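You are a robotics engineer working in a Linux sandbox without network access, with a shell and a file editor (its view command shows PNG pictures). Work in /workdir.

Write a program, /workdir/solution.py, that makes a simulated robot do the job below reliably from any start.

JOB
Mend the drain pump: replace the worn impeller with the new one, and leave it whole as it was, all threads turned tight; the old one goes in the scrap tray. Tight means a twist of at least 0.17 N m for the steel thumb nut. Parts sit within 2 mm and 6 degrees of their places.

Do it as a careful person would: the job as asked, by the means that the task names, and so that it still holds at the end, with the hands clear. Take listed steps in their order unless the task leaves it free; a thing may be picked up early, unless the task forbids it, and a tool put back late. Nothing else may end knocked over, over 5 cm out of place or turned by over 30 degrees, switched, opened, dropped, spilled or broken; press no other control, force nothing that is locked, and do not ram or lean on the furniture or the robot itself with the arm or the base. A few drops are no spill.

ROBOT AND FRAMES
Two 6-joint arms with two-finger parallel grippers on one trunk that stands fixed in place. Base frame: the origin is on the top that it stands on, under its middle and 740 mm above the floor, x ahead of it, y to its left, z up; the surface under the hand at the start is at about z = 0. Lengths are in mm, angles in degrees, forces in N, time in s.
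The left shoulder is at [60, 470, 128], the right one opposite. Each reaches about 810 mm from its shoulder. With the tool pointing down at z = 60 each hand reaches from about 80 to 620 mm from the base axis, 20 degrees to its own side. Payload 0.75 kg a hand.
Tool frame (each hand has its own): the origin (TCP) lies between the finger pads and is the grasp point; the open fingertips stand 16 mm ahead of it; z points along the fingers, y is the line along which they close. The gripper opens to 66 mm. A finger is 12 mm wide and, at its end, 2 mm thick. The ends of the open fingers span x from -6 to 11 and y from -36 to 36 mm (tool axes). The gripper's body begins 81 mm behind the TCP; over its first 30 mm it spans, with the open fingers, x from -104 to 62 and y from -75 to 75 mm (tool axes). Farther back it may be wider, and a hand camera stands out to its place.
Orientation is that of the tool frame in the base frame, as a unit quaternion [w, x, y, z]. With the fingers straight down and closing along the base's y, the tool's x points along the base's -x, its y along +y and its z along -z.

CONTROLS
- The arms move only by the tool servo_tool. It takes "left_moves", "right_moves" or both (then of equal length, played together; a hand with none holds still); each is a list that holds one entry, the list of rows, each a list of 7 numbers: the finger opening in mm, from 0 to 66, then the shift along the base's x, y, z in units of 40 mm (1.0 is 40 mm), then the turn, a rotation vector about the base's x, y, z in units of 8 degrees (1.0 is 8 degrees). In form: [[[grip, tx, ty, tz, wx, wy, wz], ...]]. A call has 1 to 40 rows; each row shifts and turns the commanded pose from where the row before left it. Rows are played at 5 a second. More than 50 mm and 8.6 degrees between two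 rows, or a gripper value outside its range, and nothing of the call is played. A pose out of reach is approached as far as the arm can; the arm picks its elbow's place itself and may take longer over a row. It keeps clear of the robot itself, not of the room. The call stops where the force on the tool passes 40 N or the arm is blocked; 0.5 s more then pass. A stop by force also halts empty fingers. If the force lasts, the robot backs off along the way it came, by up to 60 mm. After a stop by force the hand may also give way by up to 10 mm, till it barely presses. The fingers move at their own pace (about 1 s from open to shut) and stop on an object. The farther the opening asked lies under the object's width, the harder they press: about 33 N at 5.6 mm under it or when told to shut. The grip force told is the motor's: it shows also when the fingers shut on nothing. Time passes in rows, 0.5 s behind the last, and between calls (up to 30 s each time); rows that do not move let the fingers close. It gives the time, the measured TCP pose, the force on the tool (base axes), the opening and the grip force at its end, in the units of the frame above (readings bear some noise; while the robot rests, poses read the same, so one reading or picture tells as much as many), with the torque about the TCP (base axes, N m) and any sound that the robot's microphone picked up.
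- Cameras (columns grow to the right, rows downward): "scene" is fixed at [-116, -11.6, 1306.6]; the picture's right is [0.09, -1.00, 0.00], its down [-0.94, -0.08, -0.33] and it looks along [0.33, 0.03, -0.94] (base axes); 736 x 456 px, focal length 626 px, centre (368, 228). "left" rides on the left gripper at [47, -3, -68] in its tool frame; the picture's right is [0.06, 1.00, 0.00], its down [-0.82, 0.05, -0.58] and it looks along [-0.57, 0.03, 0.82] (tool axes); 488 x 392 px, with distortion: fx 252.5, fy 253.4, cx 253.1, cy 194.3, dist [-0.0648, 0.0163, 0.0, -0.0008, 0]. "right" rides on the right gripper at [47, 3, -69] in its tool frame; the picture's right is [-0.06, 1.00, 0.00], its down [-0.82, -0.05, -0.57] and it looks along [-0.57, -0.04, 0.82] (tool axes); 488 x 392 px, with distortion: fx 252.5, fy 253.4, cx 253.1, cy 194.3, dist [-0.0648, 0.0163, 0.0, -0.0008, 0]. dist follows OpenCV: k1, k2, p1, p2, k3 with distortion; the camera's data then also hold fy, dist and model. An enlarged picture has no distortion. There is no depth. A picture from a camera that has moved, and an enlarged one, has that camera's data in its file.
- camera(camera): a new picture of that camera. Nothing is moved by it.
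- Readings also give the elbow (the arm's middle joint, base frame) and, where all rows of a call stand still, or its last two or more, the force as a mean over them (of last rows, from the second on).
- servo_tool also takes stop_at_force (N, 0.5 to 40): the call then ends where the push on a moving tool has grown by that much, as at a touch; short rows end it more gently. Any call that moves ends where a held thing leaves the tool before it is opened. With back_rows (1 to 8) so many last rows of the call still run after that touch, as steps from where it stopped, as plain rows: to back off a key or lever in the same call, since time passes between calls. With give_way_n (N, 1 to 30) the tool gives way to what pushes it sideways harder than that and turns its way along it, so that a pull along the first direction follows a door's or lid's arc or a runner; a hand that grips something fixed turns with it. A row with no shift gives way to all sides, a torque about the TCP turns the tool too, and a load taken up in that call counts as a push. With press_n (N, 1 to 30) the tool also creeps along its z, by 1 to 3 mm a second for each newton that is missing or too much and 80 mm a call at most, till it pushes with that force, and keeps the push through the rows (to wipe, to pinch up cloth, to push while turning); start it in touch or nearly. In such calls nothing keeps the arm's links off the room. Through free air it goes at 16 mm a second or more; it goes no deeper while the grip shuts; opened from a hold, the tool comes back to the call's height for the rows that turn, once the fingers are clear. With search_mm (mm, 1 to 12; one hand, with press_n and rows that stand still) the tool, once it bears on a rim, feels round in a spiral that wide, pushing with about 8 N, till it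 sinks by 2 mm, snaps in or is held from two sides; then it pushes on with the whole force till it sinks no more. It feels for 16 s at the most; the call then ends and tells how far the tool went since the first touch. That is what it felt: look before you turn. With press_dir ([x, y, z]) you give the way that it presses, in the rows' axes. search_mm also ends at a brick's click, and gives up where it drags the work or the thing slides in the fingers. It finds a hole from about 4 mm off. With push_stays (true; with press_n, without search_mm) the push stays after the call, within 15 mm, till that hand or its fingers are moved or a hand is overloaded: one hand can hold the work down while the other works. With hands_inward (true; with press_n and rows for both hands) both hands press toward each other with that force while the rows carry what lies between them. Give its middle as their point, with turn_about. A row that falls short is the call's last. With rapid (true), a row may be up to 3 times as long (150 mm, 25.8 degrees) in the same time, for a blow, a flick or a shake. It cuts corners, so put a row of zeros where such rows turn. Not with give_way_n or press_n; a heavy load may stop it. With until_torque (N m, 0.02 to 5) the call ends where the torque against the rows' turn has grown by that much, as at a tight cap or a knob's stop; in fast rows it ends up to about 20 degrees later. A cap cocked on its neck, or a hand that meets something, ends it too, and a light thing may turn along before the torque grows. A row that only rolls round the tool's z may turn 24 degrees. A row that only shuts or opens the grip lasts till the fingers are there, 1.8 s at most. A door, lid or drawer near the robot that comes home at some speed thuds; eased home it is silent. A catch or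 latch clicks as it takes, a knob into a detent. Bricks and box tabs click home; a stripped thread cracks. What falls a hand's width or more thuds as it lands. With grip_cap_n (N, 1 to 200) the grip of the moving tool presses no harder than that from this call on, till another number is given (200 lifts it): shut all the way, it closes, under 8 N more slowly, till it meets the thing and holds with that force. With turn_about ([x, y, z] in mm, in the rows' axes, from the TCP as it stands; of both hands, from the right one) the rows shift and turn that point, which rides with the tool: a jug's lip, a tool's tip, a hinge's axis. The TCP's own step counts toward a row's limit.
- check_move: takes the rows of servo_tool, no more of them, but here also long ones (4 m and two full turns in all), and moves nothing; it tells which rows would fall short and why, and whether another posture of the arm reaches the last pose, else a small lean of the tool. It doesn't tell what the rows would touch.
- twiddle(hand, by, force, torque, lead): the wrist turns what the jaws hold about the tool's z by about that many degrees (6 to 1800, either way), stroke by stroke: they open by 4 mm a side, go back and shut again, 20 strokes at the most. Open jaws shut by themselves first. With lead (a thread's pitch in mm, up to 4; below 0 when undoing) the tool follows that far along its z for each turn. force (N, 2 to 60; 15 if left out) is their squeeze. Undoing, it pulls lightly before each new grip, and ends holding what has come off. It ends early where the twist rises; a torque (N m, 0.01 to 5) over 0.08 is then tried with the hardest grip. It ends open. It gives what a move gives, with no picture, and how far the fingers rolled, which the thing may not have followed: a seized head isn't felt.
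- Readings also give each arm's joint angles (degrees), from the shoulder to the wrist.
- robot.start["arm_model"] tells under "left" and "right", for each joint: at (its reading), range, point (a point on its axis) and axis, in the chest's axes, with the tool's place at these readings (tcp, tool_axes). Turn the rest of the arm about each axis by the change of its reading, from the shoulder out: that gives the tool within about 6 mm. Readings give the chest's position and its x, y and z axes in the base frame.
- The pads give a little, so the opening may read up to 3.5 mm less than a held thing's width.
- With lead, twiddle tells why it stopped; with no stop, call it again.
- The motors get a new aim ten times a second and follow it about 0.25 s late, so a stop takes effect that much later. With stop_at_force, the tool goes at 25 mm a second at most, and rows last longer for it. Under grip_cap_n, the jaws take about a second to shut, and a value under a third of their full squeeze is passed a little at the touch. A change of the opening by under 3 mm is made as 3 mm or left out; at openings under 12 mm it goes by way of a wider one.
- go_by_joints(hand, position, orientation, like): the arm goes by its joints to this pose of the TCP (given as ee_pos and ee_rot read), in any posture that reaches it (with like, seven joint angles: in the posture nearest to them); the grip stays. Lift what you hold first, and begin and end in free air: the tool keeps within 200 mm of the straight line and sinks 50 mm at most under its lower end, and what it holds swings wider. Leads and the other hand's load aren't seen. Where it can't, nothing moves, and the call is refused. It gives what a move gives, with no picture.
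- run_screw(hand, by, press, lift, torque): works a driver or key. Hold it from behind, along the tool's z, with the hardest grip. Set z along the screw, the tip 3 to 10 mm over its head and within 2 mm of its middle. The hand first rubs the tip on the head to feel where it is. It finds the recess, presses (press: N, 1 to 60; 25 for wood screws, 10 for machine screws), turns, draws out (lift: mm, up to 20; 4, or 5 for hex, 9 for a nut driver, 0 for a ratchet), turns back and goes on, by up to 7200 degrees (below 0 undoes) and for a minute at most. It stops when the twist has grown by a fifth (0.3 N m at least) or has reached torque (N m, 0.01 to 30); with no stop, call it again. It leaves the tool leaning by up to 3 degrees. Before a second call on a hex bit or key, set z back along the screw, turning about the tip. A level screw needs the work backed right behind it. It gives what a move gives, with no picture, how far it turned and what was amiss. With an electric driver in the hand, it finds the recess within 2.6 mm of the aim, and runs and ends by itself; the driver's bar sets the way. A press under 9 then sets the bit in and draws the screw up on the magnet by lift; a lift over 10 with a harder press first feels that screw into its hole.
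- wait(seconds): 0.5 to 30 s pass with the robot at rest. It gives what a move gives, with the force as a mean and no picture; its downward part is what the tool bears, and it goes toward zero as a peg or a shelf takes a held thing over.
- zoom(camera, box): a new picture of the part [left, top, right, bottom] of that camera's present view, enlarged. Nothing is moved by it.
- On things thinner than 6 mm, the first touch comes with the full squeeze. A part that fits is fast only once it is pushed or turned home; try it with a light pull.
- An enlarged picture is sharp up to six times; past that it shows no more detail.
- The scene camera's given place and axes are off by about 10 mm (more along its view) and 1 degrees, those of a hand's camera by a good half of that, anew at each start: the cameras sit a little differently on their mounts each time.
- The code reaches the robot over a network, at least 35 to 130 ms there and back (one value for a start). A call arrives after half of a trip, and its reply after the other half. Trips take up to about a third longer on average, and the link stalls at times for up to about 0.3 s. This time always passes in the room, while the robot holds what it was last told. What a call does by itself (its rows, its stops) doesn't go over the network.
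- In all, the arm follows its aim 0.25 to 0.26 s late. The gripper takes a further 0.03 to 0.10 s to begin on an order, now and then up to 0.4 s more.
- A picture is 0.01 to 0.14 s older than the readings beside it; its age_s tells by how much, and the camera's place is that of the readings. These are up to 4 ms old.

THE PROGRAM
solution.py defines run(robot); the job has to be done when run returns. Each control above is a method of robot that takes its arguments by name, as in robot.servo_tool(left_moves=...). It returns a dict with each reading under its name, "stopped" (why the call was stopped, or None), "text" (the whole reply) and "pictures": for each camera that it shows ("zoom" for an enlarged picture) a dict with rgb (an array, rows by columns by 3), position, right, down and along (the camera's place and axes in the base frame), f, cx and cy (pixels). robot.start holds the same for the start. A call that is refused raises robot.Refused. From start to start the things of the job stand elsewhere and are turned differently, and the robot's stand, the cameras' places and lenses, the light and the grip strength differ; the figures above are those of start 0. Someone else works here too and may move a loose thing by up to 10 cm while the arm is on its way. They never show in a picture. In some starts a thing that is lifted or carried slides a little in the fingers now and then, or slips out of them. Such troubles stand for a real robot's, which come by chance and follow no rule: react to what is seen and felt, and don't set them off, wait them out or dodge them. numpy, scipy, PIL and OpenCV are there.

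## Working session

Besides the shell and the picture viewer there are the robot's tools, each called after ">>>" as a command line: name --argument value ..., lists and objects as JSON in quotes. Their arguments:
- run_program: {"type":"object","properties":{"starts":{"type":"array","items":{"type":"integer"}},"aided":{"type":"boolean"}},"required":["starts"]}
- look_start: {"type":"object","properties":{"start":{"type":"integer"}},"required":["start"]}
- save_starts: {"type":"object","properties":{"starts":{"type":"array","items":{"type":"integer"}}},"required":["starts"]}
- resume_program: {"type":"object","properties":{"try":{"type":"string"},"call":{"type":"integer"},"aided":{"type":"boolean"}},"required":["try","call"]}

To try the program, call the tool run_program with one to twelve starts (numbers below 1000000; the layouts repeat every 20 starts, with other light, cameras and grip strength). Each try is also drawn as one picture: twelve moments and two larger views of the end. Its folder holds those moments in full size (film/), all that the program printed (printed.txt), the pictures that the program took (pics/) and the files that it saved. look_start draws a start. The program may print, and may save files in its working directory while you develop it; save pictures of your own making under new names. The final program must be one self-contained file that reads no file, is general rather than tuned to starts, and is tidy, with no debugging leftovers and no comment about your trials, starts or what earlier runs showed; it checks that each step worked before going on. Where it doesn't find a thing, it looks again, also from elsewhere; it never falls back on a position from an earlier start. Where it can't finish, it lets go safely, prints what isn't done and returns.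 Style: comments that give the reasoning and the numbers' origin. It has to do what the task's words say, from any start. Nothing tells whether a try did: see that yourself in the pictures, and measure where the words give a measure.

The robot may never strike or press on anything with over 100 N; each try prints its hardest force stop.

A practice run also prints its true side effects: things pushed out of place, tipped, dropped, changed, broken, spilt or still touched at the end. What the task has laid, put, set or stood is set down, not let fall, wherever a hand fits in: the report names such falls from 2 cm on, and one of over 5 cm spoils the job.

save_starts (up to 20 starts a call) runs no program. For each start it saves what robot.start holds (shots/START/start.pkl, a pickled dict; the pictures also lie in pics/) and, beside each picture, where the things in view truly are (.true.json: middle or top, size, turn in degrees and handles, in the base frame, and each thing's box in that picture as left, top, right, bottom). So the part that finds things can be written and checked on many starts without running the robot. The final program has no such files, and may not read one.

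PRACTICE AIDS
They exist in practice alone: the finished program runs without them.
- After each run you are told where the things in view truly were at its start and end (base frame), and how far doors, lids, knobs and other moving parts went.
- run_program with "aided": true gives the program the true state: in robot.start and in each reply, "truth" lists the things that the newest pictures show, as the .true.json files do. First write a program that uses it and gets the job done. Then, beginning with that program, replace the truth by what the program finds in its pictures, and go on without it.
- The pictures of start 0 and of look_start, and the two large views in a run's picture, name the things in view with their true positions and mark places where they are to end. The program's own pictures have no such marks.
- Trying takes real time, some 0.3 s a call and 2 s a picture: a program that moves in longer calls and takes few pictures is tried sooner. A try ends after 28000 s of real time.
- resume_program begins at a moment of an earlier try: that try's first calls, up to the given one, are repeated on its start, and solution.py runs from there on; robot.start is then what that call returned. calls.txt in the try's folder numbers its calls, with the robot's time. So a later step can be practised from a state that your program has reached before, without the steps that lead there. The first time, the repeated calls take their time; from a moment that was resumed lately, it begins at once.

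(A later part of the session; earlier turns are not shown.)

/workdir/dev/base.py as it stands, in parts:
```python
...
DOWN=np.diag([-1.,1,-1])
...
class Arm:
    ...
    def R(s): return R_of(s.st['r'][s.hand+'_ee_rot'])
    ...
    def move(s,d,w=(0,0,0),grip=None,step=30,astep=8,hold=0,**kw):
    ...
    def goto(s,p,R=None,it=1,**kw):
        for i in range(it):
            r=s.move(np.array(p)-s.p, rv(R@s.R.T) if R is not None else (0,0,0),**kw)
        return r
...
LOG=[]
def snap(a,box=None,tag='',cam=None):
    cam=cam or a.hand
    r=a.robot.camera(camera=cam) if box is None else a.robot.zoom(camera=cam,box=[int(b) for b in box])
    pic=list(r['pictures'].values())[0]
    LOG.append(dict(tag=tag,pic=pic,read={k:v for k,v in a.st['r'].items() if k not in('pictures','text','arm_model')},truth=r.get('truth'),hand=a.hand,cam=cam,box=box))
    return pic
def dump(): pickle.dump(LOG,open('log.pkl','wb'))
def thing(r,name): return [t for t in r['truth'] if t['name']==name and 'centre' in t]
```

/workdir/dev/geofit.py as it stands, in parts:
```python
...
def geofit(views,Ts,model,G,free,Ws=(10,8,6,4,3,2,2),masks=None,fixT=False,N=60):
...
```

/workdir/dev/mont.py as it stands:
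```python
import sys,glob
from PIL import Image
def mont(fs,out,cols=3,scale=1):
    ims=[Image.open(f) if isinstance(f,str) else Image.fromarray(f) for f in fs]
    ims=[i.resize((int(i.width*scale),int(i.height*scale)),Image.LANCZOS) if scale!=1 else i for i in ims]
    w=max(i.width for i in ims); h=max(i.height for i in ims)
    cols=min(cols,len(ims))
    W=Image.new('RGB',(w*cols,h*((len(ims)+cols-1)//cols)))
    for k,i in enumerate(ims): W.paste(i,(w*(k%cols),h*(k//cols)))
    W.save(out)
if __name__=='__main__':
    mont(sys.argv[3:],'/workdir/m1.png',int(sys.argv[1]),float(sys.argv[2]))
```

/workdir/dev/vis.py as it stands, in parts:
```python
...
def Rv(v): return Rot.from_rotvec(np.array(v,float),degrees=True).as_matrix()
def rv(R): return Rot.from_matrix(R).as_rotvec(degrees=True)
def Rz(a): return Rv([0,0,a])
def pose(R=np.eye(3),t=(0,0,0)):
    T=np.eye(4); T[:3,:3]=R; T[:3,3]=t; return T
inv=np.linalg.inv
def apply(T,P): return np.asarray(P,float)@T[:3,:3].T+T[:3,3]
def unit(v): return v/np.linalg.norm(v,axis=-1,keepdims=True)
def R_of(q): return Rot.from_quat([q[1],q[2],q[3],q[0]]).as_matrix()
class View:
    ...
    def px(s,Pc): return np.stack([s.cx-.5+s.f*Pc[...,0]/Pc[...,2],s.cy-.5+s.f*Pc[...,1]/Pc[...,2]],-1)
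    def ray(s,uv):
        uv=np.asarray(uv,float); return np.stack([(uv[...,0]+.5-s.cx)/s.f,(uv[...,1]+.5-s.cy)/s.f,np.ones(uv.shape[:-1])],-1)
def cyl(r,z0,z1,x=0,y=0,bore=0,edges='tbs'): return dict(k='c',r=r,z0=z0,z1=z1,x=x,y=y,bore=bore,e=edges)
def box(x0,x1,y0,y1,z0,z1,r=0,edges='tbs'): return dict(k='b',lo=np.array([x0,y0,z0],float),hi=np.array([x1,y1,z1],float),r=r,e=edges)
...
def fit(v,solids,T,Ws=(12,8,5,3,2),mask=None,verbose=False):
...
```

View /workdir/m1.png

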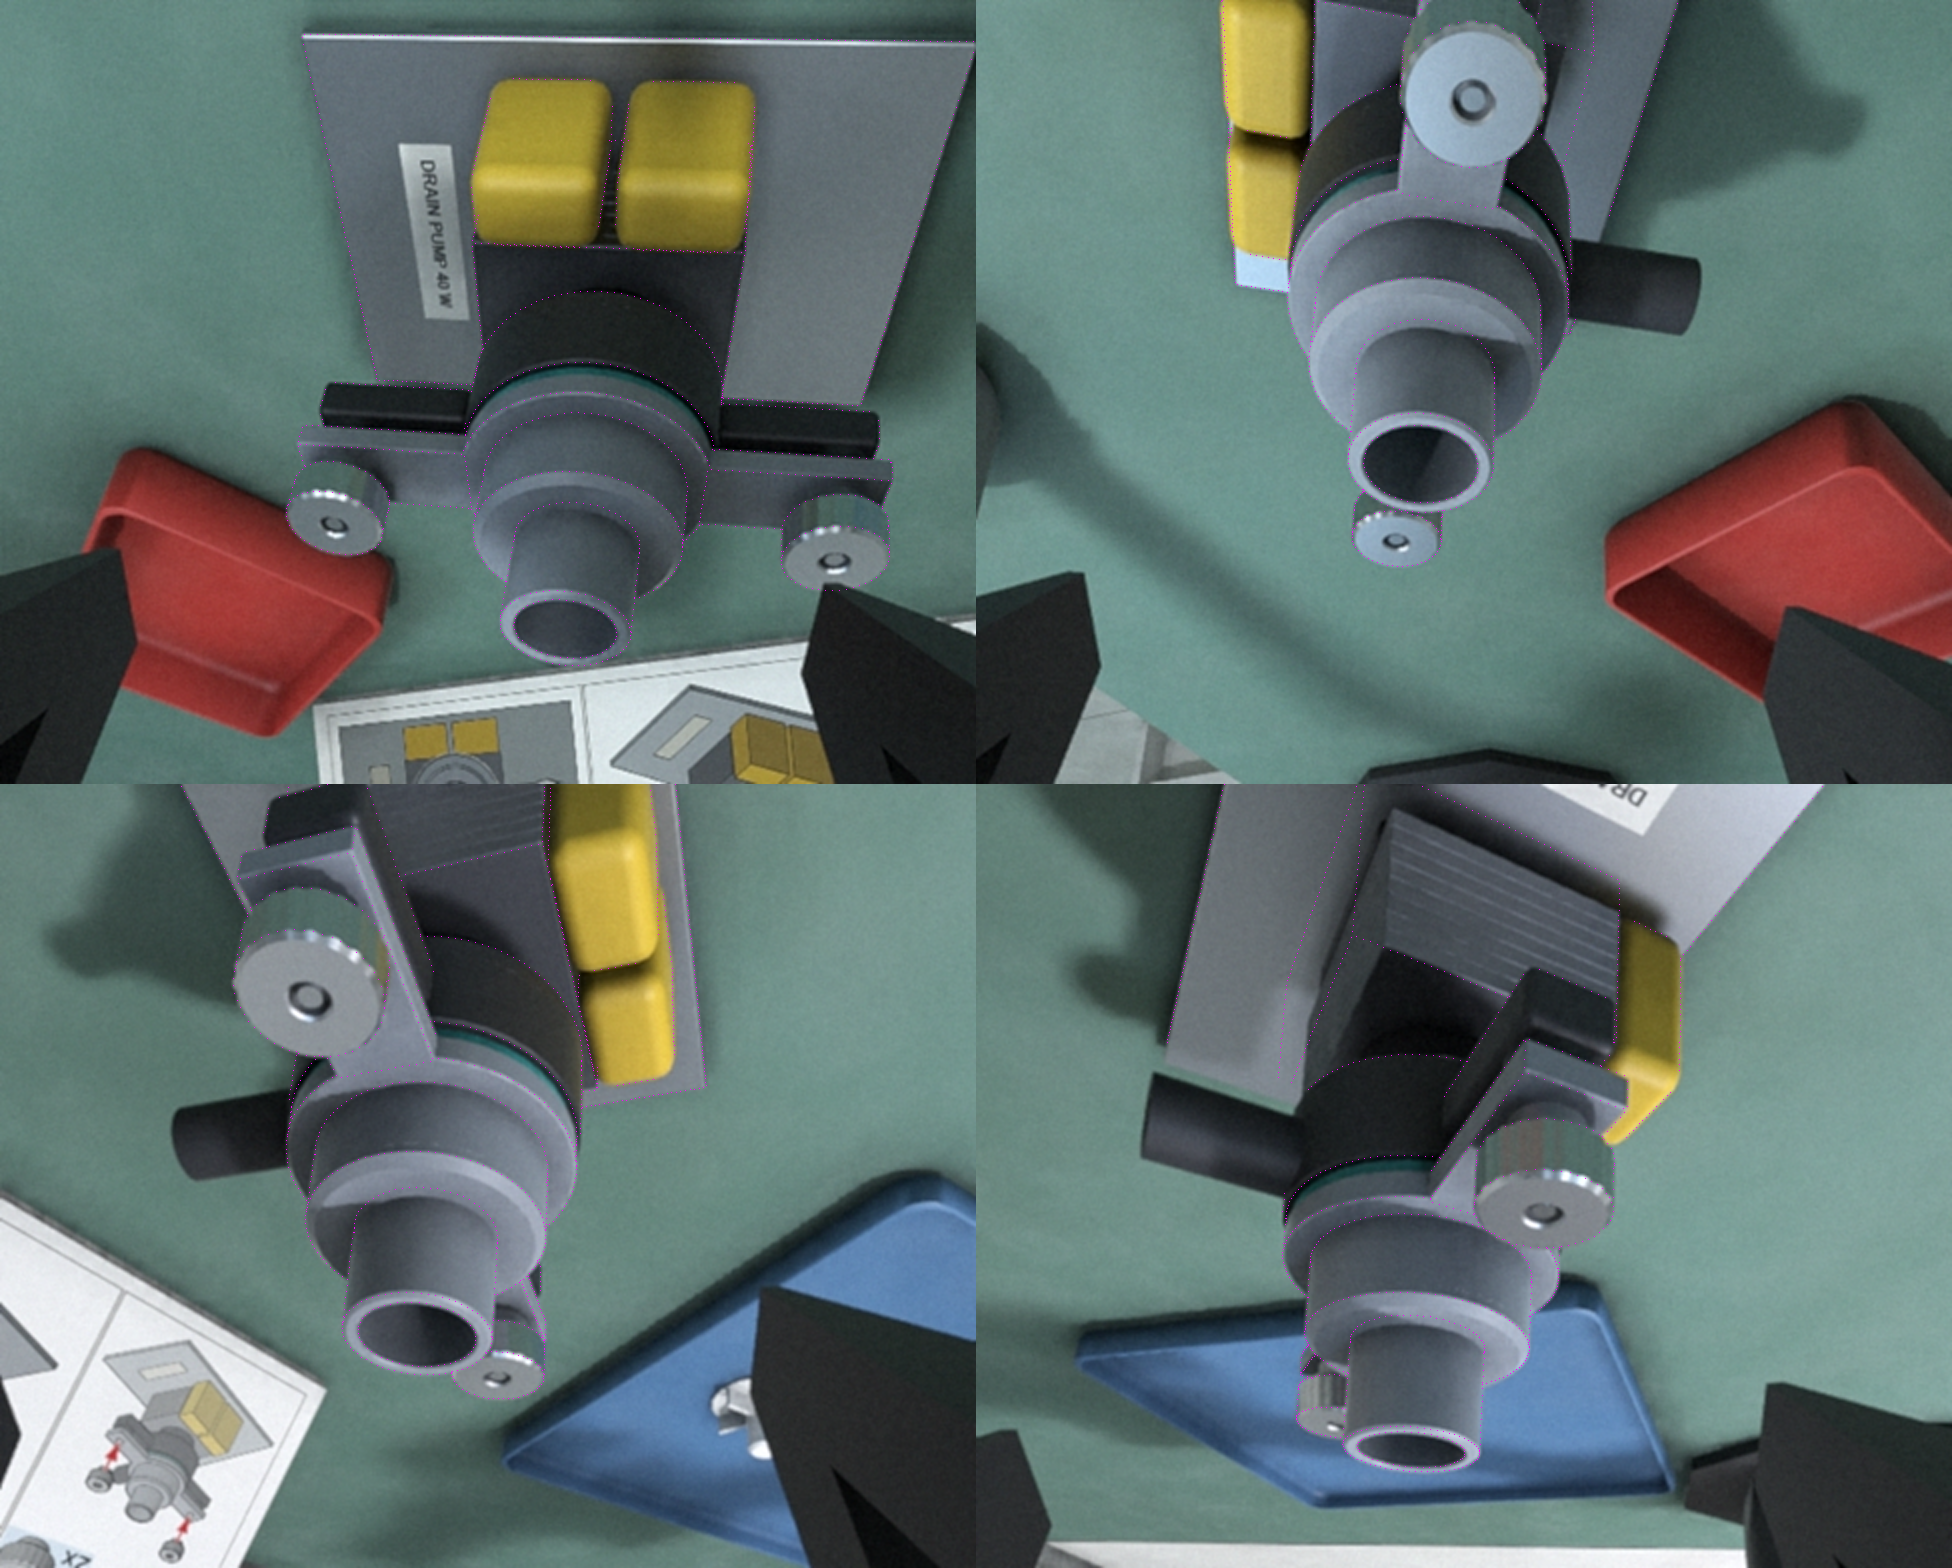

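```bash
cd /workdir
cat > dev/e3.py <<'EOF'
def shot(a,target,half,tag=''):
    # zoom round the place where the target should be, from the nominal mount
    cam=a.p+a.R@np.array([47,0,-68.]); Rc=a.R@np.array([[.06 if a.hand=='left' else -.06,1,0],[-.82,.05 if a.hand=='left' else -.05,-.575],[-.57,.03 if a.hand=='left' else -.035,.82]]).T
    d=Rc.T@(np.array(target)-cam); u=253+252*d[0]/d[2]; v=194+252*d[1]/d[2]; h=min(230,half*252/d[2])
    u=np.clip(u,h,488-h); v=np.clip(v,.8*h,392-.8*h)
    return snap(a,[u-h,v-.8*h,u+h,v+.8*h],tag)
def run(robot):
    st={'r':robot.start}; L=Arm(robot,'left',st); Rr=Arm(robot,'right',st)
    c=np.array(thing(robot.start,'pump cover')[0]['centre']); c[2]=70
    LOG.append(dict(tag='start',truth=robot.start['truth'],model=robot.start['arm_model']))
    Rr.goto([250,-380,300]); L.goto([250,380,300])
    for a,sg in ((L,1),(Rr,-1)):
        a.goto([250,sg*330,200],Rz(0)@DOWN)
        for g in (66,50,34,18):
            a.move([0,0,0],grip=g); a.move([0,0,0]); snap(a,[130,90,380,290],f'fing')
        a.move([0,0,40],grip=66)
        az=np.degrees(np.arctan2(c[1]-sg*470,c[0]-60))
        u=np.array([np.cos(np.radians(az)),np.sin(np.radians(az)),0]); w=np.array([-u[1],u[0],0])
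        for k,roll in enumerate((0,-45,-90,-45,0,45,90,45,0)):
            if k==0: a.goto(c-20*u+[0,0,130],Rz(az)@DOWN)
            else: a.move([0,0,0],[0,0,roll-last],astep=20)
            last=roll; shot(a,c,140,'roll')
        for du,dw,dz,t1,t2 in ((-80,0,130,0,0),(-130,0,130,0,0),(-130,0,60,0,0),(-60,70,140,0,0),(-60,-70,140,0,0),(-60,0,220,0,0),(-40,0,140,15,0),(-40,0,140,-15,0),(-40,0,140,0,15),(-40,0,140,0,-15),(-40,0,140,0,0)):
            a.goto(c+du*u+dw*w+[0,0,dz],Rv(t1*w+t2*u)@Rz(az)@DOWN); shot(a,c,140,'pose')
        for d in (5*u,5*u,-5*u,-5*u,-5*u,5*w,5*w,-5*w,-5*w,-5*w):
            a.move(d); shot(a,c,140,'small')
        a.goto([250,sg*380,300],DOWN)
    dump()
EOF
cat dev/base.py dev/e3.py > solution.py
```

```text
(no output)
```

>>> run_program --starts '[8,5,14]' --aided true

```text
start 8: the program ran to its end; ended at 104 s after 152 calls; force stops 0; side effects: none; picture: runs/005_start8/film.png
truly, at the start (base frame, mm): pump motor middle [249.0, 21.0, 56.0], turned -123.0 degrees; new impeller middle [339.0, 292.0, 18.0], turned -80.0 degrees; lint strainer middle [246.0, 23.0, 95.0], turned -123.0 degrees; pump cover middle [246.0, 23.0, 113.0], turned -123.0 degrees; steel thumb nut middle [278.0, 73.0, 103.0], turned -123.0 degrees; steel thumb nut middle [214.0, -28.0, 103.0], turned -123.0 degrees; scrap tray top [308.0, -229.0, 4.0], turned -67.0 degrees; scrap tray middle [308.0, -229.0, 18.0], turned -67.0 degrees; pump leaflet middle [540.0, -78.0, 133.0], turned -100.0 degrees; pump parts tray middle [320.0, 349.0, 8.0], turned -80.0 degrees
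truly, at the end (base frame, mm): pump motor middle [249.0, 21.0, 56.0], turned -123.0 degrees; new impeller middle [339.0, 292.0, 18.0], turned -80.0 degrees; lint strainer middle [246.0, 23.0, 95.0], turned -123.0 degrees; pump cover middle [246.0, 23.0, 113.0], turned -123.0 degrees; steel thumb nut middle [278.0, 73.0, 103.0], turned -123.0 degrees; steel thumb nut middle [214.0, -28.0, 103.0], turned -123.0 degrees; scrap tray top [308.0, -229.0, 4.0], turned -67.0 degrees; pump parts tray middle [320.0, 349.0, 8.0], turned -80.0 degrees; scrap tray middle [308.0, -229.0, 18.0], turned -67.0 degrees

start 5: the program ran to its end; ended at 103 s after 152 calls; force stops 0; side effects: none; picture: runs/005_start5/film.png
truly, at the start (base frame, mm): pump motor middle [298.0, -28.0, 56.0], turned -102.0 degrees; new impeller middle [322.0, 296.0, 18.0], turned -94.0 degrees; lint strainer middle [295.0, -27.0, 95.0], turned -102.0 degrees; pump cover middle [295.0, -27.0, 113.0], turned -102.0 degrees; steel thumb nut middle [307.0, 32.0, 103.0], turned -102.0 degrees; steel thumb nut middle [283.0, -86.0, 103.0], turned -102.0 degrees; scrap tray top [338.0, -268.0, 4.0], turned -98.0 degrees; scrap tray middle [338.0, -268.0, 18.0], turned -98.0 degrees; pump leaflet middle [594.0, 105.0, 133.0], turned -92.0 degrees; pump parts tray middle [316.0, 357.0, 8.0], turned -94.0 degrees
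truly, at the end (base frame, mm): pump motor middle [298.0, -28.0, 56.0], turned -102.0 degrees; new impeller middle [322.0, 296.0, 18.0], turned -94.0 degrees; lint strainer middle [295.0, -27.0, 95.0], turned -102.0 degrees; pump cover middle [295.0, -27.0, 113.0], turned -102.0 degrees; steel thumb nut middle [307.0, 32.0, 103.0], turned -102.0 degrees; steel thumb nut middle [283.0, -86.0, 103.0], turned -102.0 degrees; scrap tray top [338.0, -268.0, 4.0], turned -98.0 degrees; pump parts tray middle [316.0, 357.0, 8.0], turned -94.0 degrees; scrap tray middle [338.0, -268.0, 18.0], turned -98.0 degrees

start 14: the program ran to its end; ended at 105 s after 152 calls; force stops 0; side effects: none; picture: runs/005_start14/film.png
truly, at the start (base frame, mm): pump motor middle [235.0, 12.0, 56.0], turned -157.0 degrees; new impeller middle [368.0, 311.0, 18.0], turned -81.0 degrees; lint strainer middle [234.0, 15.0, 95.0], turned -157.0 degrees; pump cover middle [234.0, 15.0, 113.0], turned -157.0 degrees; steel thumb nut middle [289.0, 39.0, 103.0], turned -157.0 degrees; steel thumb nut middle [179.0, -8.0, 103.0], turned -157.0 degrees; scrap tray top [417.0, -258.0, 4.0], turned -72.0 degrees; scrap tray middle [417.0, -258.0, 18.0], turned -72.0 degrees; pump leaflet middle [610.0, 50.0, 133.0], turned -90.0 degrees; pump parts tray middle [348.0, 368.0, 8.0], turned -81.0 degrees
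truly, at the end (base frame, mm): pump motor middle [235.0, 12.0, 56.0], turned -157.0 degrees; new impeller middle [368.0, 311.0, 18.0], turned -81.0 degrees; lint strainer middle [234.0, 15.0, 95.0], turned -157.0 degrees; pump cover middle [234.0, 15.0, 113.0], turned -157.0 degrees; steel thumb nut middle [289.0, 39.0, 103.0], turned -157.0 degrees; steel thumb nut middle [179.0, -8.0, 103.0], turned -157.0 degrees; scrap tray top [417.0, -258.0, 4.0], turned -72.0 degrees; pump parts tray middle [348.0, 368.0, 8.0], turned -81.0 degrees; scrap tray middle [417.0, -258.0, 18.0], turned -72.0 degrees
```

```bash
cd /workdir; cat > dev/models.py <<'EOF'
from vis import *
MOTOR=[box(-79.7,79.7,-55,55,0,5.5,edges='t'),box(-33,33,-30,30,5.5,46.8),box(2,31.8,-50,-30.1,10.4,50.3,4.7),box(-31.8,-2,-50,-30.1,10.4,50.3,4.7),
 cyl(20,46,64,edges=''),cyl(31.9,64,86,edges='bs'),box(-68.7,68.7,-8.75,8.75,72.5,83,1.5),box(-9,9,28,62,64,82,edges='')]
COVER=[cyl(31.05,89.2,95.3,edges='ts'),cyl(25,95.3,112.3),cyl(15,112.3,137,bore=11.8),box(-70.8,-29,-9.8,9.8,89.2,95.4),box(29,70.8,-9.8,9.8,89.2,95.4),cyl(30,86,89.2,edges='')]
NUTS=[cyl(12,102.3,111.5,60),cyl(12,102.3,111.5,-60),cyl(8,95,102.3,60,edges=''),cyl(8,95,102.3,-60,edges='')]
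WHOLE=MOTOR+COVER+NUTS
def yellow(v):
    r,g,b=[v.rgb[...,i].astype(np.float32) for i in range(3)]
    return (np.minimum(r,g)-b>0.45*r+4)&(g>0.62*r)&(g<1.12*r)&(r>35)
def locate(v,solids,Tw,tries=((0,0),)):
    T=inv(v.T)@Tw
    m=yellow(v).astype(np.uint8)
    n,lab,st,ce=cv2.connectedComponentsWithStats(cv2.dilate(m,np.ones((9,9),np.uint8)))
    best=(T,0)
    pc=apply(T,[0,-42,38])
    inits=[T]
    for k in sorted(range(1,n),key=lambda k:np.linalg.norm(ce[k]-v.px(pc)))[:1]:
        ax=np.cross(unit(pc),unit(v.ray(ce[k])))
        piv=apply(T,[0,0,0])*0
        inits=[pose(Rot.from_rotvec(ax*s).as_matrix(),(1-s)*(v.ray(ce[k])*pc[2]-pc))@T for s in (1,0.5,0)]+inits
    for T in inits:
        r=fit(v,solids,T,Ws=(20,14,10,8,5,3,2))
        if r[1]>best[1]: best=r
        if best[1]>0.75: break
    return best
EOF
cat > dev/a3.py <<'EOF'
import pickle,time
from models import *
from mont import mont
out=[]
for s in (8,5,14):
    log=pickle.load(open(f'runs/005_start{s}/log.pkl','rb'))
    t=[x for x in log[0]['truth'] if x['name']=='pump cover'][0]
    Tw=pose(Rz(t['yaw']),t['centre'][:2]+[0])
    E={}
    for l in log[1:]:
        if l['tag']=='fing': continue
        v=View(l['pic']); h=l['hand']; t0=time.time()
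        T,sc=locate(v,WHOLE,Tw)
        if h in E:
            T2,sc2=fit(v,WHOLE,inv(E[h]@v.T)@Tw,Ws=(20,14,10,8,5,3,2))
            if sc2>sc: T,sc=T2,sc2
        C=Tw@inv(T)
        if sc>.6: E[h]=C@inv(v.T)
        tool=pose(R_of(l['read'][h+'_ee_rot']),l['read'][h+'_ee_pos'])
        tt=C@inv(v.T)@tool
        if s==8: print(s,h,l['tag'],f'{sc:.2f}',tt[:3,3]-tool[:3,3],rv(C[:3,:3]@v.T[:3,:3].T),l['read'][h+'_joint angles'])
        out.append(dict(s=s,h=h,tag=l['tag'],sc=sc,C=C,G=v.T,tool=tool,q=l['read'][h+'_joint angles'],model=log[0]['model'][h],F=l['read'][h+'_ft_force']))
pickle.dump(out,open('dev/arm.pkl','wb'))
print(np.sort([o['sc'] for o in out])[:20])
EOF
python3 dev/a3.py
```

```text
8 left roll 0.86 [-11.47  -2.88  11.8 ] [-5.62  2.25  1.24] [67.0, 21.2, 0.0, 67.1, 0.7, 92.3, 0.5]
8 left roll 0.78 [-8.82 -4.38 11.59] [-5.41  2.58  1.7 ] [67.1, 21.9, 0.0, 65.8, 1.0, 93.6, -44.6]
8 left roll 0.86 [-8.7  -7.44 11.59] [-5.18  2.91  1.64] [67.1, 22.8, 0.0, 64.5, 0.9, 94.6, -89.4]
8 left roll 0.82 [-9.09 -4.81 11.52] [-5.43  2.62  0.99] [67.1, 22.8, 0.0, 64.9, 0.9, 93.7, -45.8]
8 left roll 0.88 [-11.18  -2.93  11.94] [-5.65  2.26  0.73] [67.1, 22.8, 0.0, 65.0, 0.8, 93.3, -0.7]
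8 left roll 0.82 [-14.57  -3.64  12.05] [-5.37  1.94  0.69] [67.2, 22.5, 0.0, 66.0, -0.1, 92.4, 44.6]
8 left roll 0.88 [-16.17  -5.95  11.54] [-4.99  1.97  0.32] [67.5, 22.5, 0.0, 65.6, -0.7, 93.4, 89.7]
8 left roll 0.82 [-14.56  -3.78  12.19] [-5.39  1.94  1.68] [67.5, 22.5, 0.0, 65.8, -0.3, 92.6, 45.8]
8 left roll 0.86 [-11.53  -2.98  11.82] [-5.56  2.25  1.78] [67.5, 22.5, 0.0, 65.8, 0.2, 92.6, 0.5]
8 left pose 0.82 [-11.54  -4.04  11.84] [-5.73  2.19  1.32] [67.3, 9.1, 0.0, 83.3, 0.4, 87.9, -0.6]
8 left pose 0.86 [-11.97  -4.82  11.92] [-5.56  2.26  1.46] [67.1, -1.5, 0.0, 96.3, -0.1, 84.7, -0.3]
8 left pose 0.86 [-11.68  -4.08  12.29] [-5.37  2.12  2.27] [67.0, 0.7, 0.0, 107.2, -0.1, 71.1, -0.3]
8 left pose 0.74 [-10.28  -2.87   9.87] [-5.89  1.41  1.24] [58.7, 14.6, 0.0, 75.4, -0.1, 91.4, -8.5]
8 left pose 0.75 [-13.7   -1.64  11.58] [-5.24  3.04  0.98] [76.4, 14.1, 0.0, 74.9, -0.1, 91.1, 8.4]
8 left pose 0.86 [-11.72  -2.04  10.62] [-5.56  2.13  0.13] [67.8, 15.3, 0.0, 57.3, -0.1, 107.1, 0.8]
8 left pose 0.86 [-10.66  -3.2    9.91] [-5.74  2.1   0.69] [67.2, 29.8, 0.0, 51.8, 0.0, 113.5, -0.4]
8 left pose 0.85 [-11.62  -0.98  14.27] [-5.3   2.4   1.39] [66.9, 7.2, 0.0, 86.8, 0.3, 71.8, -0.5]
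8 left pose 0.87 [-15.16  -2.57   7.86] [-5.75  3.03 -0.04] [74.1, 16.0, 0.0, 72.6, -14.6, 92.1, 5.9]
8 left pose 0.86 [-7.69 -2.19 13.1 ] [-5.23  1.28  1.94] [61.0, 17.8, 0.0, 70.4, 14.1, 93.7, -4.8]
8 left pose 0.83 [-12.41  -3.31  11.64] [-5.72  2.54  1.07] [67.1, 17.7, 0.0, 70.0, 0.9, 93.1, -1.2]
8 left small 0.84 [-11.5   -2.5   12.04] [-5.58  2.25  1.02] [67.1, 18.3, 0.0, 68.7, 0.7, 93.4, -1.1]
8 left small 0.85 [-11.28  -2.77  11.73] [-5.57  2.25  0.98] [67.1, 19.4, 0.0, 67.2, 0.7, 93.9, -1.1]
8 left small 0.86 [-11.34  -2.79  12.06] [-5.6   2.24  0.99] [67.1, 19.4, 0.0, 67.4, 0.7, 93.8, -1.1]
8 left small 0.84 [-11.49  -3.17  11.76] [-5.57  2.25  1.06] [67.1, 18.8, 0.0, 69.1, 0.7, 93.2, -1.1]
8 left small 0.84 [-11.54  -3.19  12.07] [-5.61  2.2   1.13] [67.1, 17.7, 0.0, 70.7, 0.7, 92.6, -1.1]
8 left small 0.85 [-11.78  -3.1   12.02] [-5.57  2.23  1.17] [66.9, 17.7, 0.0, 70.7, 0.7, 92.6, -1.2]
8 left small 0.86 [-11.45  -3.03  11.82] [-5.6   2.17  1.11] [66.3, 17.7, 0.0, 70.7, 0.7, 92.6, -1.8]
8 left small 0.86 [-11.3   -3.06  11.86] [-5.6   2.16  1.12] [66.3, 17.6, 0.0, 70.8, 0.7, 92.5, -1.8]
8 left small 0.84 [-11.54  -3.28  11.94] [-5.6   2.19  1.13] [67.0, 17.6, 0.0, 71.0, 0.7, 92.4, -1.2]
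8 left small 0.85 [-11.47  -3.36  11.84] [-5.58  2.27  1.16] [67.7, 17.5, 0.0, 71.0, 0.7, 92.5, -0.5]
8 right roll 0.83 [-3.36  7.8  -5.09] [-0.71 -3.2   3.58] [68.4, 34.0, 0.0, 46.0, 1.0, 101.0, 0.3]
8 right roll 0.80 [ 1.89 13.23 -2.1 ] [-0.95 -3.63  4.09] [68.8, 34.3, 0.0, 45.7, 0.1, 100.4, 44.6]
8 right roll 0.83 [ 9.03 12.81 -4.34] [-1.44 -3.77  4.24] [69.2, 34.3, 0.0, 45.7, -0.7, 100.9, 89.5]
8 right roll 0.83 [ 2.14 13.56 -3.44] [-0.87 -3.66  3.68] [69.2, 34.3, 0.0, 46.8, 0.0, 99.6, 45.6]
8 right roll 0.83 [-3.25  9.29 -5.02] [-0.75 -3.17  3.85] [69.2, 34.2, 0.0, 45.7, 0.8, 101.0, 0.4]
8 right roll 0.75 [-4.48  2.25 -5.39] [-0.82 -2.6   3.32] [68.9, 35.1, 0.0, 43.7, 1.2, 102.9, -44.5]
8 right roll 0.77 [ 0.1  -2.71 -4.38] [-1.09 -2.58  3.74] [68.9, 35.9, 0.0, 42.2, 0.8, 104.2, -89.6]
8 right roll 0.78 [-4.3   1.98 -5.38] [-0.81 -2.68  4.54] [68.9, 36.1, 0.0, 43.1, 1.2, 102.5, -45.8]
8 right roll 0.83 [-4.31  8.99 -5.19] [-0.87 -2.85  4.35] [68.9, 35.5, 0.0, 44.9, 1.0, 101.0, -0.6]
8 right pose 0.82 [-2.28  8.91 -4.54] [-0.88 -3.18  4.44] [69.1, 17.1, 0.0, 71.1, 0.0, 91.7, 0.2]
8 right pose 0.79 [-2.05  9.36 -4.46] [-0.78 -3.35  4.74] [69.4, 7.2, 0.0, 85.6, -0.1, 86.8, 0.5]
8 right pose 0.75 [-2.66  8.14 -3.77] [-0.76 -3.26  5.51] [69.4, 8.3, 0.0, 97.3, -0.1, 73.1, 0.4]
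8 right pose 0.82 [-1.94  9.08 -5.68] [-0.18 -3.28  4.4 ] [77.5, 23.5, 0.0, 62.0, -0.1, 95.5, 7.4]
8 right pose 0.68 [-3.7   8.48 -5.26] [-1.32 -3.08  4.29] [61.1, 23.5, 0.0, 61.8, 0.1, 95.9, -7.9]
8 right pose 0.83 [-3.85  9.81 -5.46] [-0.62 -2.91  3.02] [69.2, 30.9, 0.0, 31.3, 0.0, 117.0, -0.4]
8 right pose 0.84 [-5.5   8.93 -5.34] [-0.4  -2.07  3.12] [69.3, 44.9, 0.0, 24.8, 0.0, 125.1, -0.3]
8 right pose 0.79 [-3.1   9.13 -4.39] [-1.6  -3.96  4.53] [69.2, 16.5, 0.0, 73.4, 0.0, 76.4, -0.2]
8 right pose 0.82 [-2.64  8.46 -5.79] [-0.13 -4.02  3.76] [63.6, 26.0, 0.0, 57.0, 14.7, 97.4, -3.0]
8 right pose 0.78 [-3.15  9.38 -4.42] [-1.23 -2.54  4.32] [75.1, 27.6, 0.0, 55.2, -14.2, 98.4, 2.3]
8 right pose 0.83 [-1.84  8.76 -4.87] [-0.96 -3.61  4.1 ] [69.7, 27.7, 0.0, 54.9, -1.1, 98.2, 1.2]
8 right small 0.84 [-3.01  9.12 -4.82] [-0.81 -3.22  4.13] [69.7, 28.5, 0.0, 52.8, -0.9, 99.0, 1.1]
8 right small 0.84 [-3.16  9.22 -5.23] [-0.83 -3.19  4.01] [69.7, 30.0, 0.0, 50.2, -0.9, 100.1, 1.1]
8 right small 0.83 [-2.83  9.3  -4.46] [-0.7  -3.2   4.09] [69.7, 30.1, 0.0, 51.2, -0.9, 99.5, 1.1]
8 right small 0.85 [-2.96  9.18 -4.88] [-0.76 -3.21  4.19] [69.7, 28.5, 0.0, 54.1, -0.8, 98.3, 1.1]
8 right small 0.83 [-2.88  9.18 -4.69] [-0.77 -3.2   4.23] [69.7, 27.4, 0.0, 55.8, -0.8, 97.7, 1.1]
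8 right small 0.84 [-2.2   8.45 -4.89] [-0.78 -3.19  4.19] [69.9, 27.4, 0.0, 55.9, -0.8, 97.6, 1.2]
8 right small 0.83 [-1.89  8.98 -5.17] [-0.73 -3.21  4.22] [70.6, 27.3, 0.0, 55.9, -0.9, 97.7, 1.8]
8 right small 0.84 [-2.83  9.25 -5.16] [-0.74 -3.23  4.24] [70.6, 27.3, 0.0, 55.9, -0.8, 97.6, 1.9]
8 right small 0.84 [-3.05  8.86 -5.04] [-0.77 -3.19  4.24] [69.8, 27.3, 0.0, 55.9, -0.8, 97.6, 1.2]
8 right small 0.84 [-3.17  9.   -4.77] [-0.81 -3.23  4.25] [69.2, 27.3, 0.0, 56.1, -0.8, 97.5, 0.6]
[0.68 0.69 0.7  0.7  0.72 0.74 0.75 0.75 0.75 0.75 0.77 0.77 0.78 0.78 0.78 0.78 0.79 0.79 0.8  0.8 ]
```

```bash
cd /workdir; cat > dev/a4.py <<'EOF'
import pickle
from vis import *
from scipy.optimize import least_squares
D=pickle.load(open('dev/arm.pkl','rb'))
def joints(m,q):
    T=np.eye(4); out=[]
    for i in (0,1,3,4,5,6):
        a=np.array(m['axis'][i]); p=np.array(m['point'][i])+[0,0,128]
        out.append((apply(T,p),T[:3,:3]@a))
        R=Rv(a*(q[i]-m['at'][i])); T=T@pose(R,p-R@p)
    return out,T@pose(np.array(m['tool_axes']).T,np.array(m['tcp'])+[0,0,128])
for s in (8,5,14):
  for h in ('left','right'):
    d=[o for o in D if o['s']==s and o['h']==h]
    for o in d:
        o['J'],F=joints(o['model'],o['q']); o['fk']=F[:3,3]-o['tool'][:3,3]
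    print(s,h,'fk err',np.abs([o['fk'] for o in d]).max(0), 'mount',(inv(d[0]['tool'])@d[0]['G'])[:3,3],rv((inv(d[0]['tool'])@d[0]['G'])[:3,:3]))
    for mode in ('const','joint','jointW','flex'):
        def pred(x,o):
            T=o['tool']; M=inv(T)@o['G']; M=pose(Rv(x[3:6])@M[:3,:3],M[:3,3]+x[:3])
            if mode=='const': return pose(Rv(x[9:12])@T[:3,:3],T[:3,3]+x[6:9])@M
            E=np.eye(4)
            for k,(p,a) in enumerate(o['J']):
                dq=x[12+k]
                if mode=='flex': dq+=x[18+k]*np.cross(apply(T,[0,0,-120])-p,[0,0,-1])@a/300
                R=Rv(a*dq); E=E@pose(R,p-R@p)
            W=pose(Rv(x[9:12]),x[6:9]) if mode!='joint' else pose(Rz(x[11]),[x[6],x[7],0])
            return W@E@T@M
        def res(x):
            r=[]
            for o in d:
                P=pred(x,o); C=o['C']; k=np.array([0,-60,130.])
                r.append(np.r_[apply(P,k)-apply(C,k),3*rv(P[:3,:3]@C[:3,:3].T)])
            return np.r_[np.ravel(r),x[:3]/10,x[3:6],x[6:9]/30,x[9:]/10]
        f=least_squares(res,np.zeros(24)); r=f.fun[:len(d)*6].reshape(-1,6); r[:,3:]/=3
        print('  ',mode,'rms',np.sqrt((r**2).mean(0)),'X',f.x[:6],'W',f.x[6:12],'dq',f.x[12:18],f.x[18:] if mode=='flex' else '')
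EOF
python3 dev/a4.py; python3 - <<'EOF'
import sys,pickle; sys.path.insert(0,'/workdir/dev')
from mont import mont
ims=[]
for s in (8,5):
    log=pickle.load(open(f'/workdir/runs/005_start{s}/log.pkl','rb'))
    f=[l['pic']['rgb'] for l in log if l['tag']=='fing']
    ims+=[f[0],f[2],f[4]]
mont(ims,'/workdir/m1.png',3)
EOF
```

```text
8 left fk err [0.57 0.41 0.56] mount [ 47.51  -2.51 -67.55] [-28.08 -26.48  83.81]
   const rms [0.98 0.8  1.28 0.15 0.31 0.48] X [  3.33   1.82 -10.41   0.01  -0.52  -0.02] W [-12.71  -7.08   1.18  -5.09   2.42   1.1 ] dq [0. 0. 0. 0. 0. 0.] 
   joint rms [0.4  0.42 0.51 0.14 0.13 0.29] X [ 3.57  2.4  -8.    0.13 -0.49  0.01] W [-0.78  7.86  0.    0.   -0.    1.04] dq [ 0.46  0.07 -0.63  4.11 -3.23  0.54] 
   jointW rms [0.37 0.42 0.49 0.12 0.11 0.29] X [ 3.58  2.22 -8.51  0.09 -0.5   0.01] W [-1.63  9.1  -8.12  0.98  0.93  1.36] dq [ 0.86 -1.21 -0.7   3.67 -3.14  0.61] 
   flex rms [0.36 0.4  0.46 0.08 0.08 0.28] X [ 3.62  2.22 -2.89  0.09 -0.53 -0.01] W [-1.36  7.39  5.16  0.05  0.58  1.24] dq [ 0.76 -0.07 -0.99  3.65 -3.2   0.6 ] [-0.   -0.11  0.4   6.44  2.49  0.08]
8 right fk err [0.64 0.36 0.68] mount [ 47.85   3.3  -69.45] [-26.88 -28.44  90.16]
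   const rms [1.01 0.58 1.   0.21 0.19 0.46] X [-0.76  5.62 -0.19 -0.24 -0.57 -3.03] W [ 4.41  4.62 -4.96 -1.3  -3.28  1.08] dq [0. 0. 0. 0. 0. 0.] 
   joint rms [0.57 0.4  0.66 0.11 0.17 0.21] X [-1.15  8.47  1.34 -0.16 -0.53 -0.14] W [-1.57  5.35 -0.   -0.   -0.   -0.12] dq [ 0.7   0.43  0.01 -3.52 -0.44 -3.83] 
   jointW rms [0.54 0.41 0.65 0.11 0.15 0.21] X [-1.15  8.44 -0.42 -0.16 -0.54 -0.16] W [ -1.56   2.66 -15.4   -1.48   0.48  -0.2 ] dq [ 0.77 -1.28 -0.11 -3.47 -0.15 -3.84] 
   flex rms [0.52 0.41 0.63 0.11 0.12 0.21] X [-1.08  8.42  3.72 -0.16 -0.56 -0.16] W [-1.5   4.22 -4.72 -0.74  0.19 -0.14] dq [ 0.72 -0.15  0.15 -3.45 -0.22 -3.82] [ 0.   -0.16 -0.24  4.77  2.31 -0.04]
5 left fk err [0.5 0.4 0.6] mount [ 46.91  -2.61 -68.26] [-28.08 -26.34  83.7 ]
   const rms [0.66 0.33 0.48 0.1  0.11 0.23] X [ 4.1   3.12 -2.04  0.7  -0.17  0.22] W [-0.74 -1.95 -0.86  0.26 -1.21 -0.95] dq [0. 0. 0. 0. 0. 0.] 
   joint rms [0.41 0.26 0.35 0.08 0.11 0.12] X [ 4.2   2.66 -2.43  0.71 -0.15 -0.02] W [-0.44  1.04 -0.   -0.    0.   -0.08] dq [ 0.6   0.35 -0.37 -1.25 -0.28 -0.78] 
   jointW rms [0.41 0.25 0.34 0.07 0.09 0.12] X [ 4.21  2.57 -2.65  0.69 -0.16 -0.02] W [-0.82  3.   -8.21  1.07  0.71  0.14] dq [ 0.84 -0.91 -0.37 -1.43 -0.28 -0.79] 
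   flex rms [0.41 0.25 0.33 0.06 0.09 0.11] X [ 4.24  2.57  0.45  0.69 -0.17 -0.03] W [-0.74  2.01 -1.49  0.61  0.49  0.09] dq [ 0.8  -0.33 -0.7  -1.43 -0.26 -0.8 ] [ 0.   -0.02  0.29  3.02  1.72  0.01]
5 right fk err [0.44 0.45 0.62] mount [ 47.7    2.47 -69.44] [-26.87 -28.51  90.21]
   const rms [0.47 0.59 0.5  0.11 0.09 0.22] X [-0.54 -2.02  0.49  0.01 -0.23 -1.54] W [ 0.96 -3.   -1.38 -0.53  2.07 -0.4 ] dq [0. 0. 0. 0. 0. 0.] 
   joint rms [0.32 0.36 0.33 0.07 0.1  0.13] X [-0.58 -1.07  0.11 -0.01 -0.23 -0.01] W [ 0.92 -0.35 -0.    0.   -0.   -0.  ] dq [-0.79  0.6  -0.56  1.56  1.41 -1.82] 
   jointW rms [0.31 0.35 0.3  0.06 0.08 0.13] X [-0.56 -1.12 -0.83 -0.03 -0.24  0.  ] W [ 1.09 -2.48 -9.62 -0.97  0.31 -0.03] dq [-0.8  -0.47 -0.66  1.73  1.59 -1.84] 
   flex rms [0.29 0.34 0.28 0.05 0.06 0.13] X [-0.45 -1.14  1.85 -0.03 -0.28  0.01] W [ 1.15 -2.36 -3.06 -0.62  0.11 -0.02] dq [-0.81  0.63 -0.51  1.73  1.51 -1.86] [ 0.   -0.3  -0.26  3.04  1.64  0.01]
14 left fk err [0.54 0.38 0.67] mount [ 46.4   -3.3  -67.71] [-27.9  -26.51  83.82]
   const rms [0.66 0.79 0.98 0.18 0.11 0.37] X [ 1.72  2.82  4.7  -0.19 -0.08  0.13] W [-1.47  2.8   0.03 -1.32  3.92  1.88] dq [0. 0. 0. 0. 0. 0.] 
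   joint rms [0.17 0.19 0.2  0.03 0.05 0.05] X [ 1.67  3.17  4.46 -0.13 -0.09 -0.05] W [ 2.19  4.02 -0.    0.    0.   -0.23] dq [-1.28 -0.15  0.38  4.1  -0.02  0.77] 
   jointW rms [0.16 0.15 0.19 0.03 0.05 0.05] X [ 1.69  3.25  4.92 -0.11 -0.09 -0.05] W [ 2.52  4.48  0.91 -0.02 -0.26 -0.33] dq [-1.43  0.    0.44  4.31 -0.11  0.72] 
   flex rms [0.15 0.14 0.18 0.03 0.04 0.05] X [ 1.67  3.25  5.31 -0.11 -0.09 -0.04] W [ 2.52  4.39  2.29 -0.12 -0.3  -0.34] dq [-1.43  0.16 -0.01  4.31 -0.15  0.73] [ 0.   -0.02  0.46  0.66 -0.5   0.01]
14 right fk err [0.61 0.62 0.59] mount [ 46.28   1.61 -69.77] [-26.88 -28.57  90.13]
   const rms [0.3  0.2  0.35 0.09 0.07 0.14] X [-3.89  0.87 -0.42 -0.38  0.46 -1.93] W [-0.54  1.18 -1.35 -0.45 -1.06  0.88] dq [0. 0. 0. 0. 0. 0.] 
   joint rms [0.13 0.13 0.19 0.05 0.05 0.06] X [-3.97  2.41 -0.37 -0.38  0.47 -0.06] W [-0.86  0.98  0.   -0.    0.   -0.21] dq [ 0.46  0.29 -0.2  -1.16 -0.04 -2.61] 
   jointW rms [0.12 0.13 0.18 0.04 0.03 0.06] X [-3.96  2.4  -0.6  -0.38  0.46 -0.06] W [-0.79 -0.96 -7.42 -0.89  0.26 -0.27] dq [ 0.51 -0.64 -0.22 -1.12  0.   -2.62] 
   flex rms [0.12 0.13 0.18 0.04 0.03 0.06] X [-3.94  2.4  -0.41 -0.38  0.45 -0.05] W [-0.78 -1.28 -6.66 -0.87  0.25 -0.29] dq [ 0.53 -0.39 -0.47 -1.12 -0.03 -2.63] [-0.   -0.09  0.19  0.27 -0.12  0.02]
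```

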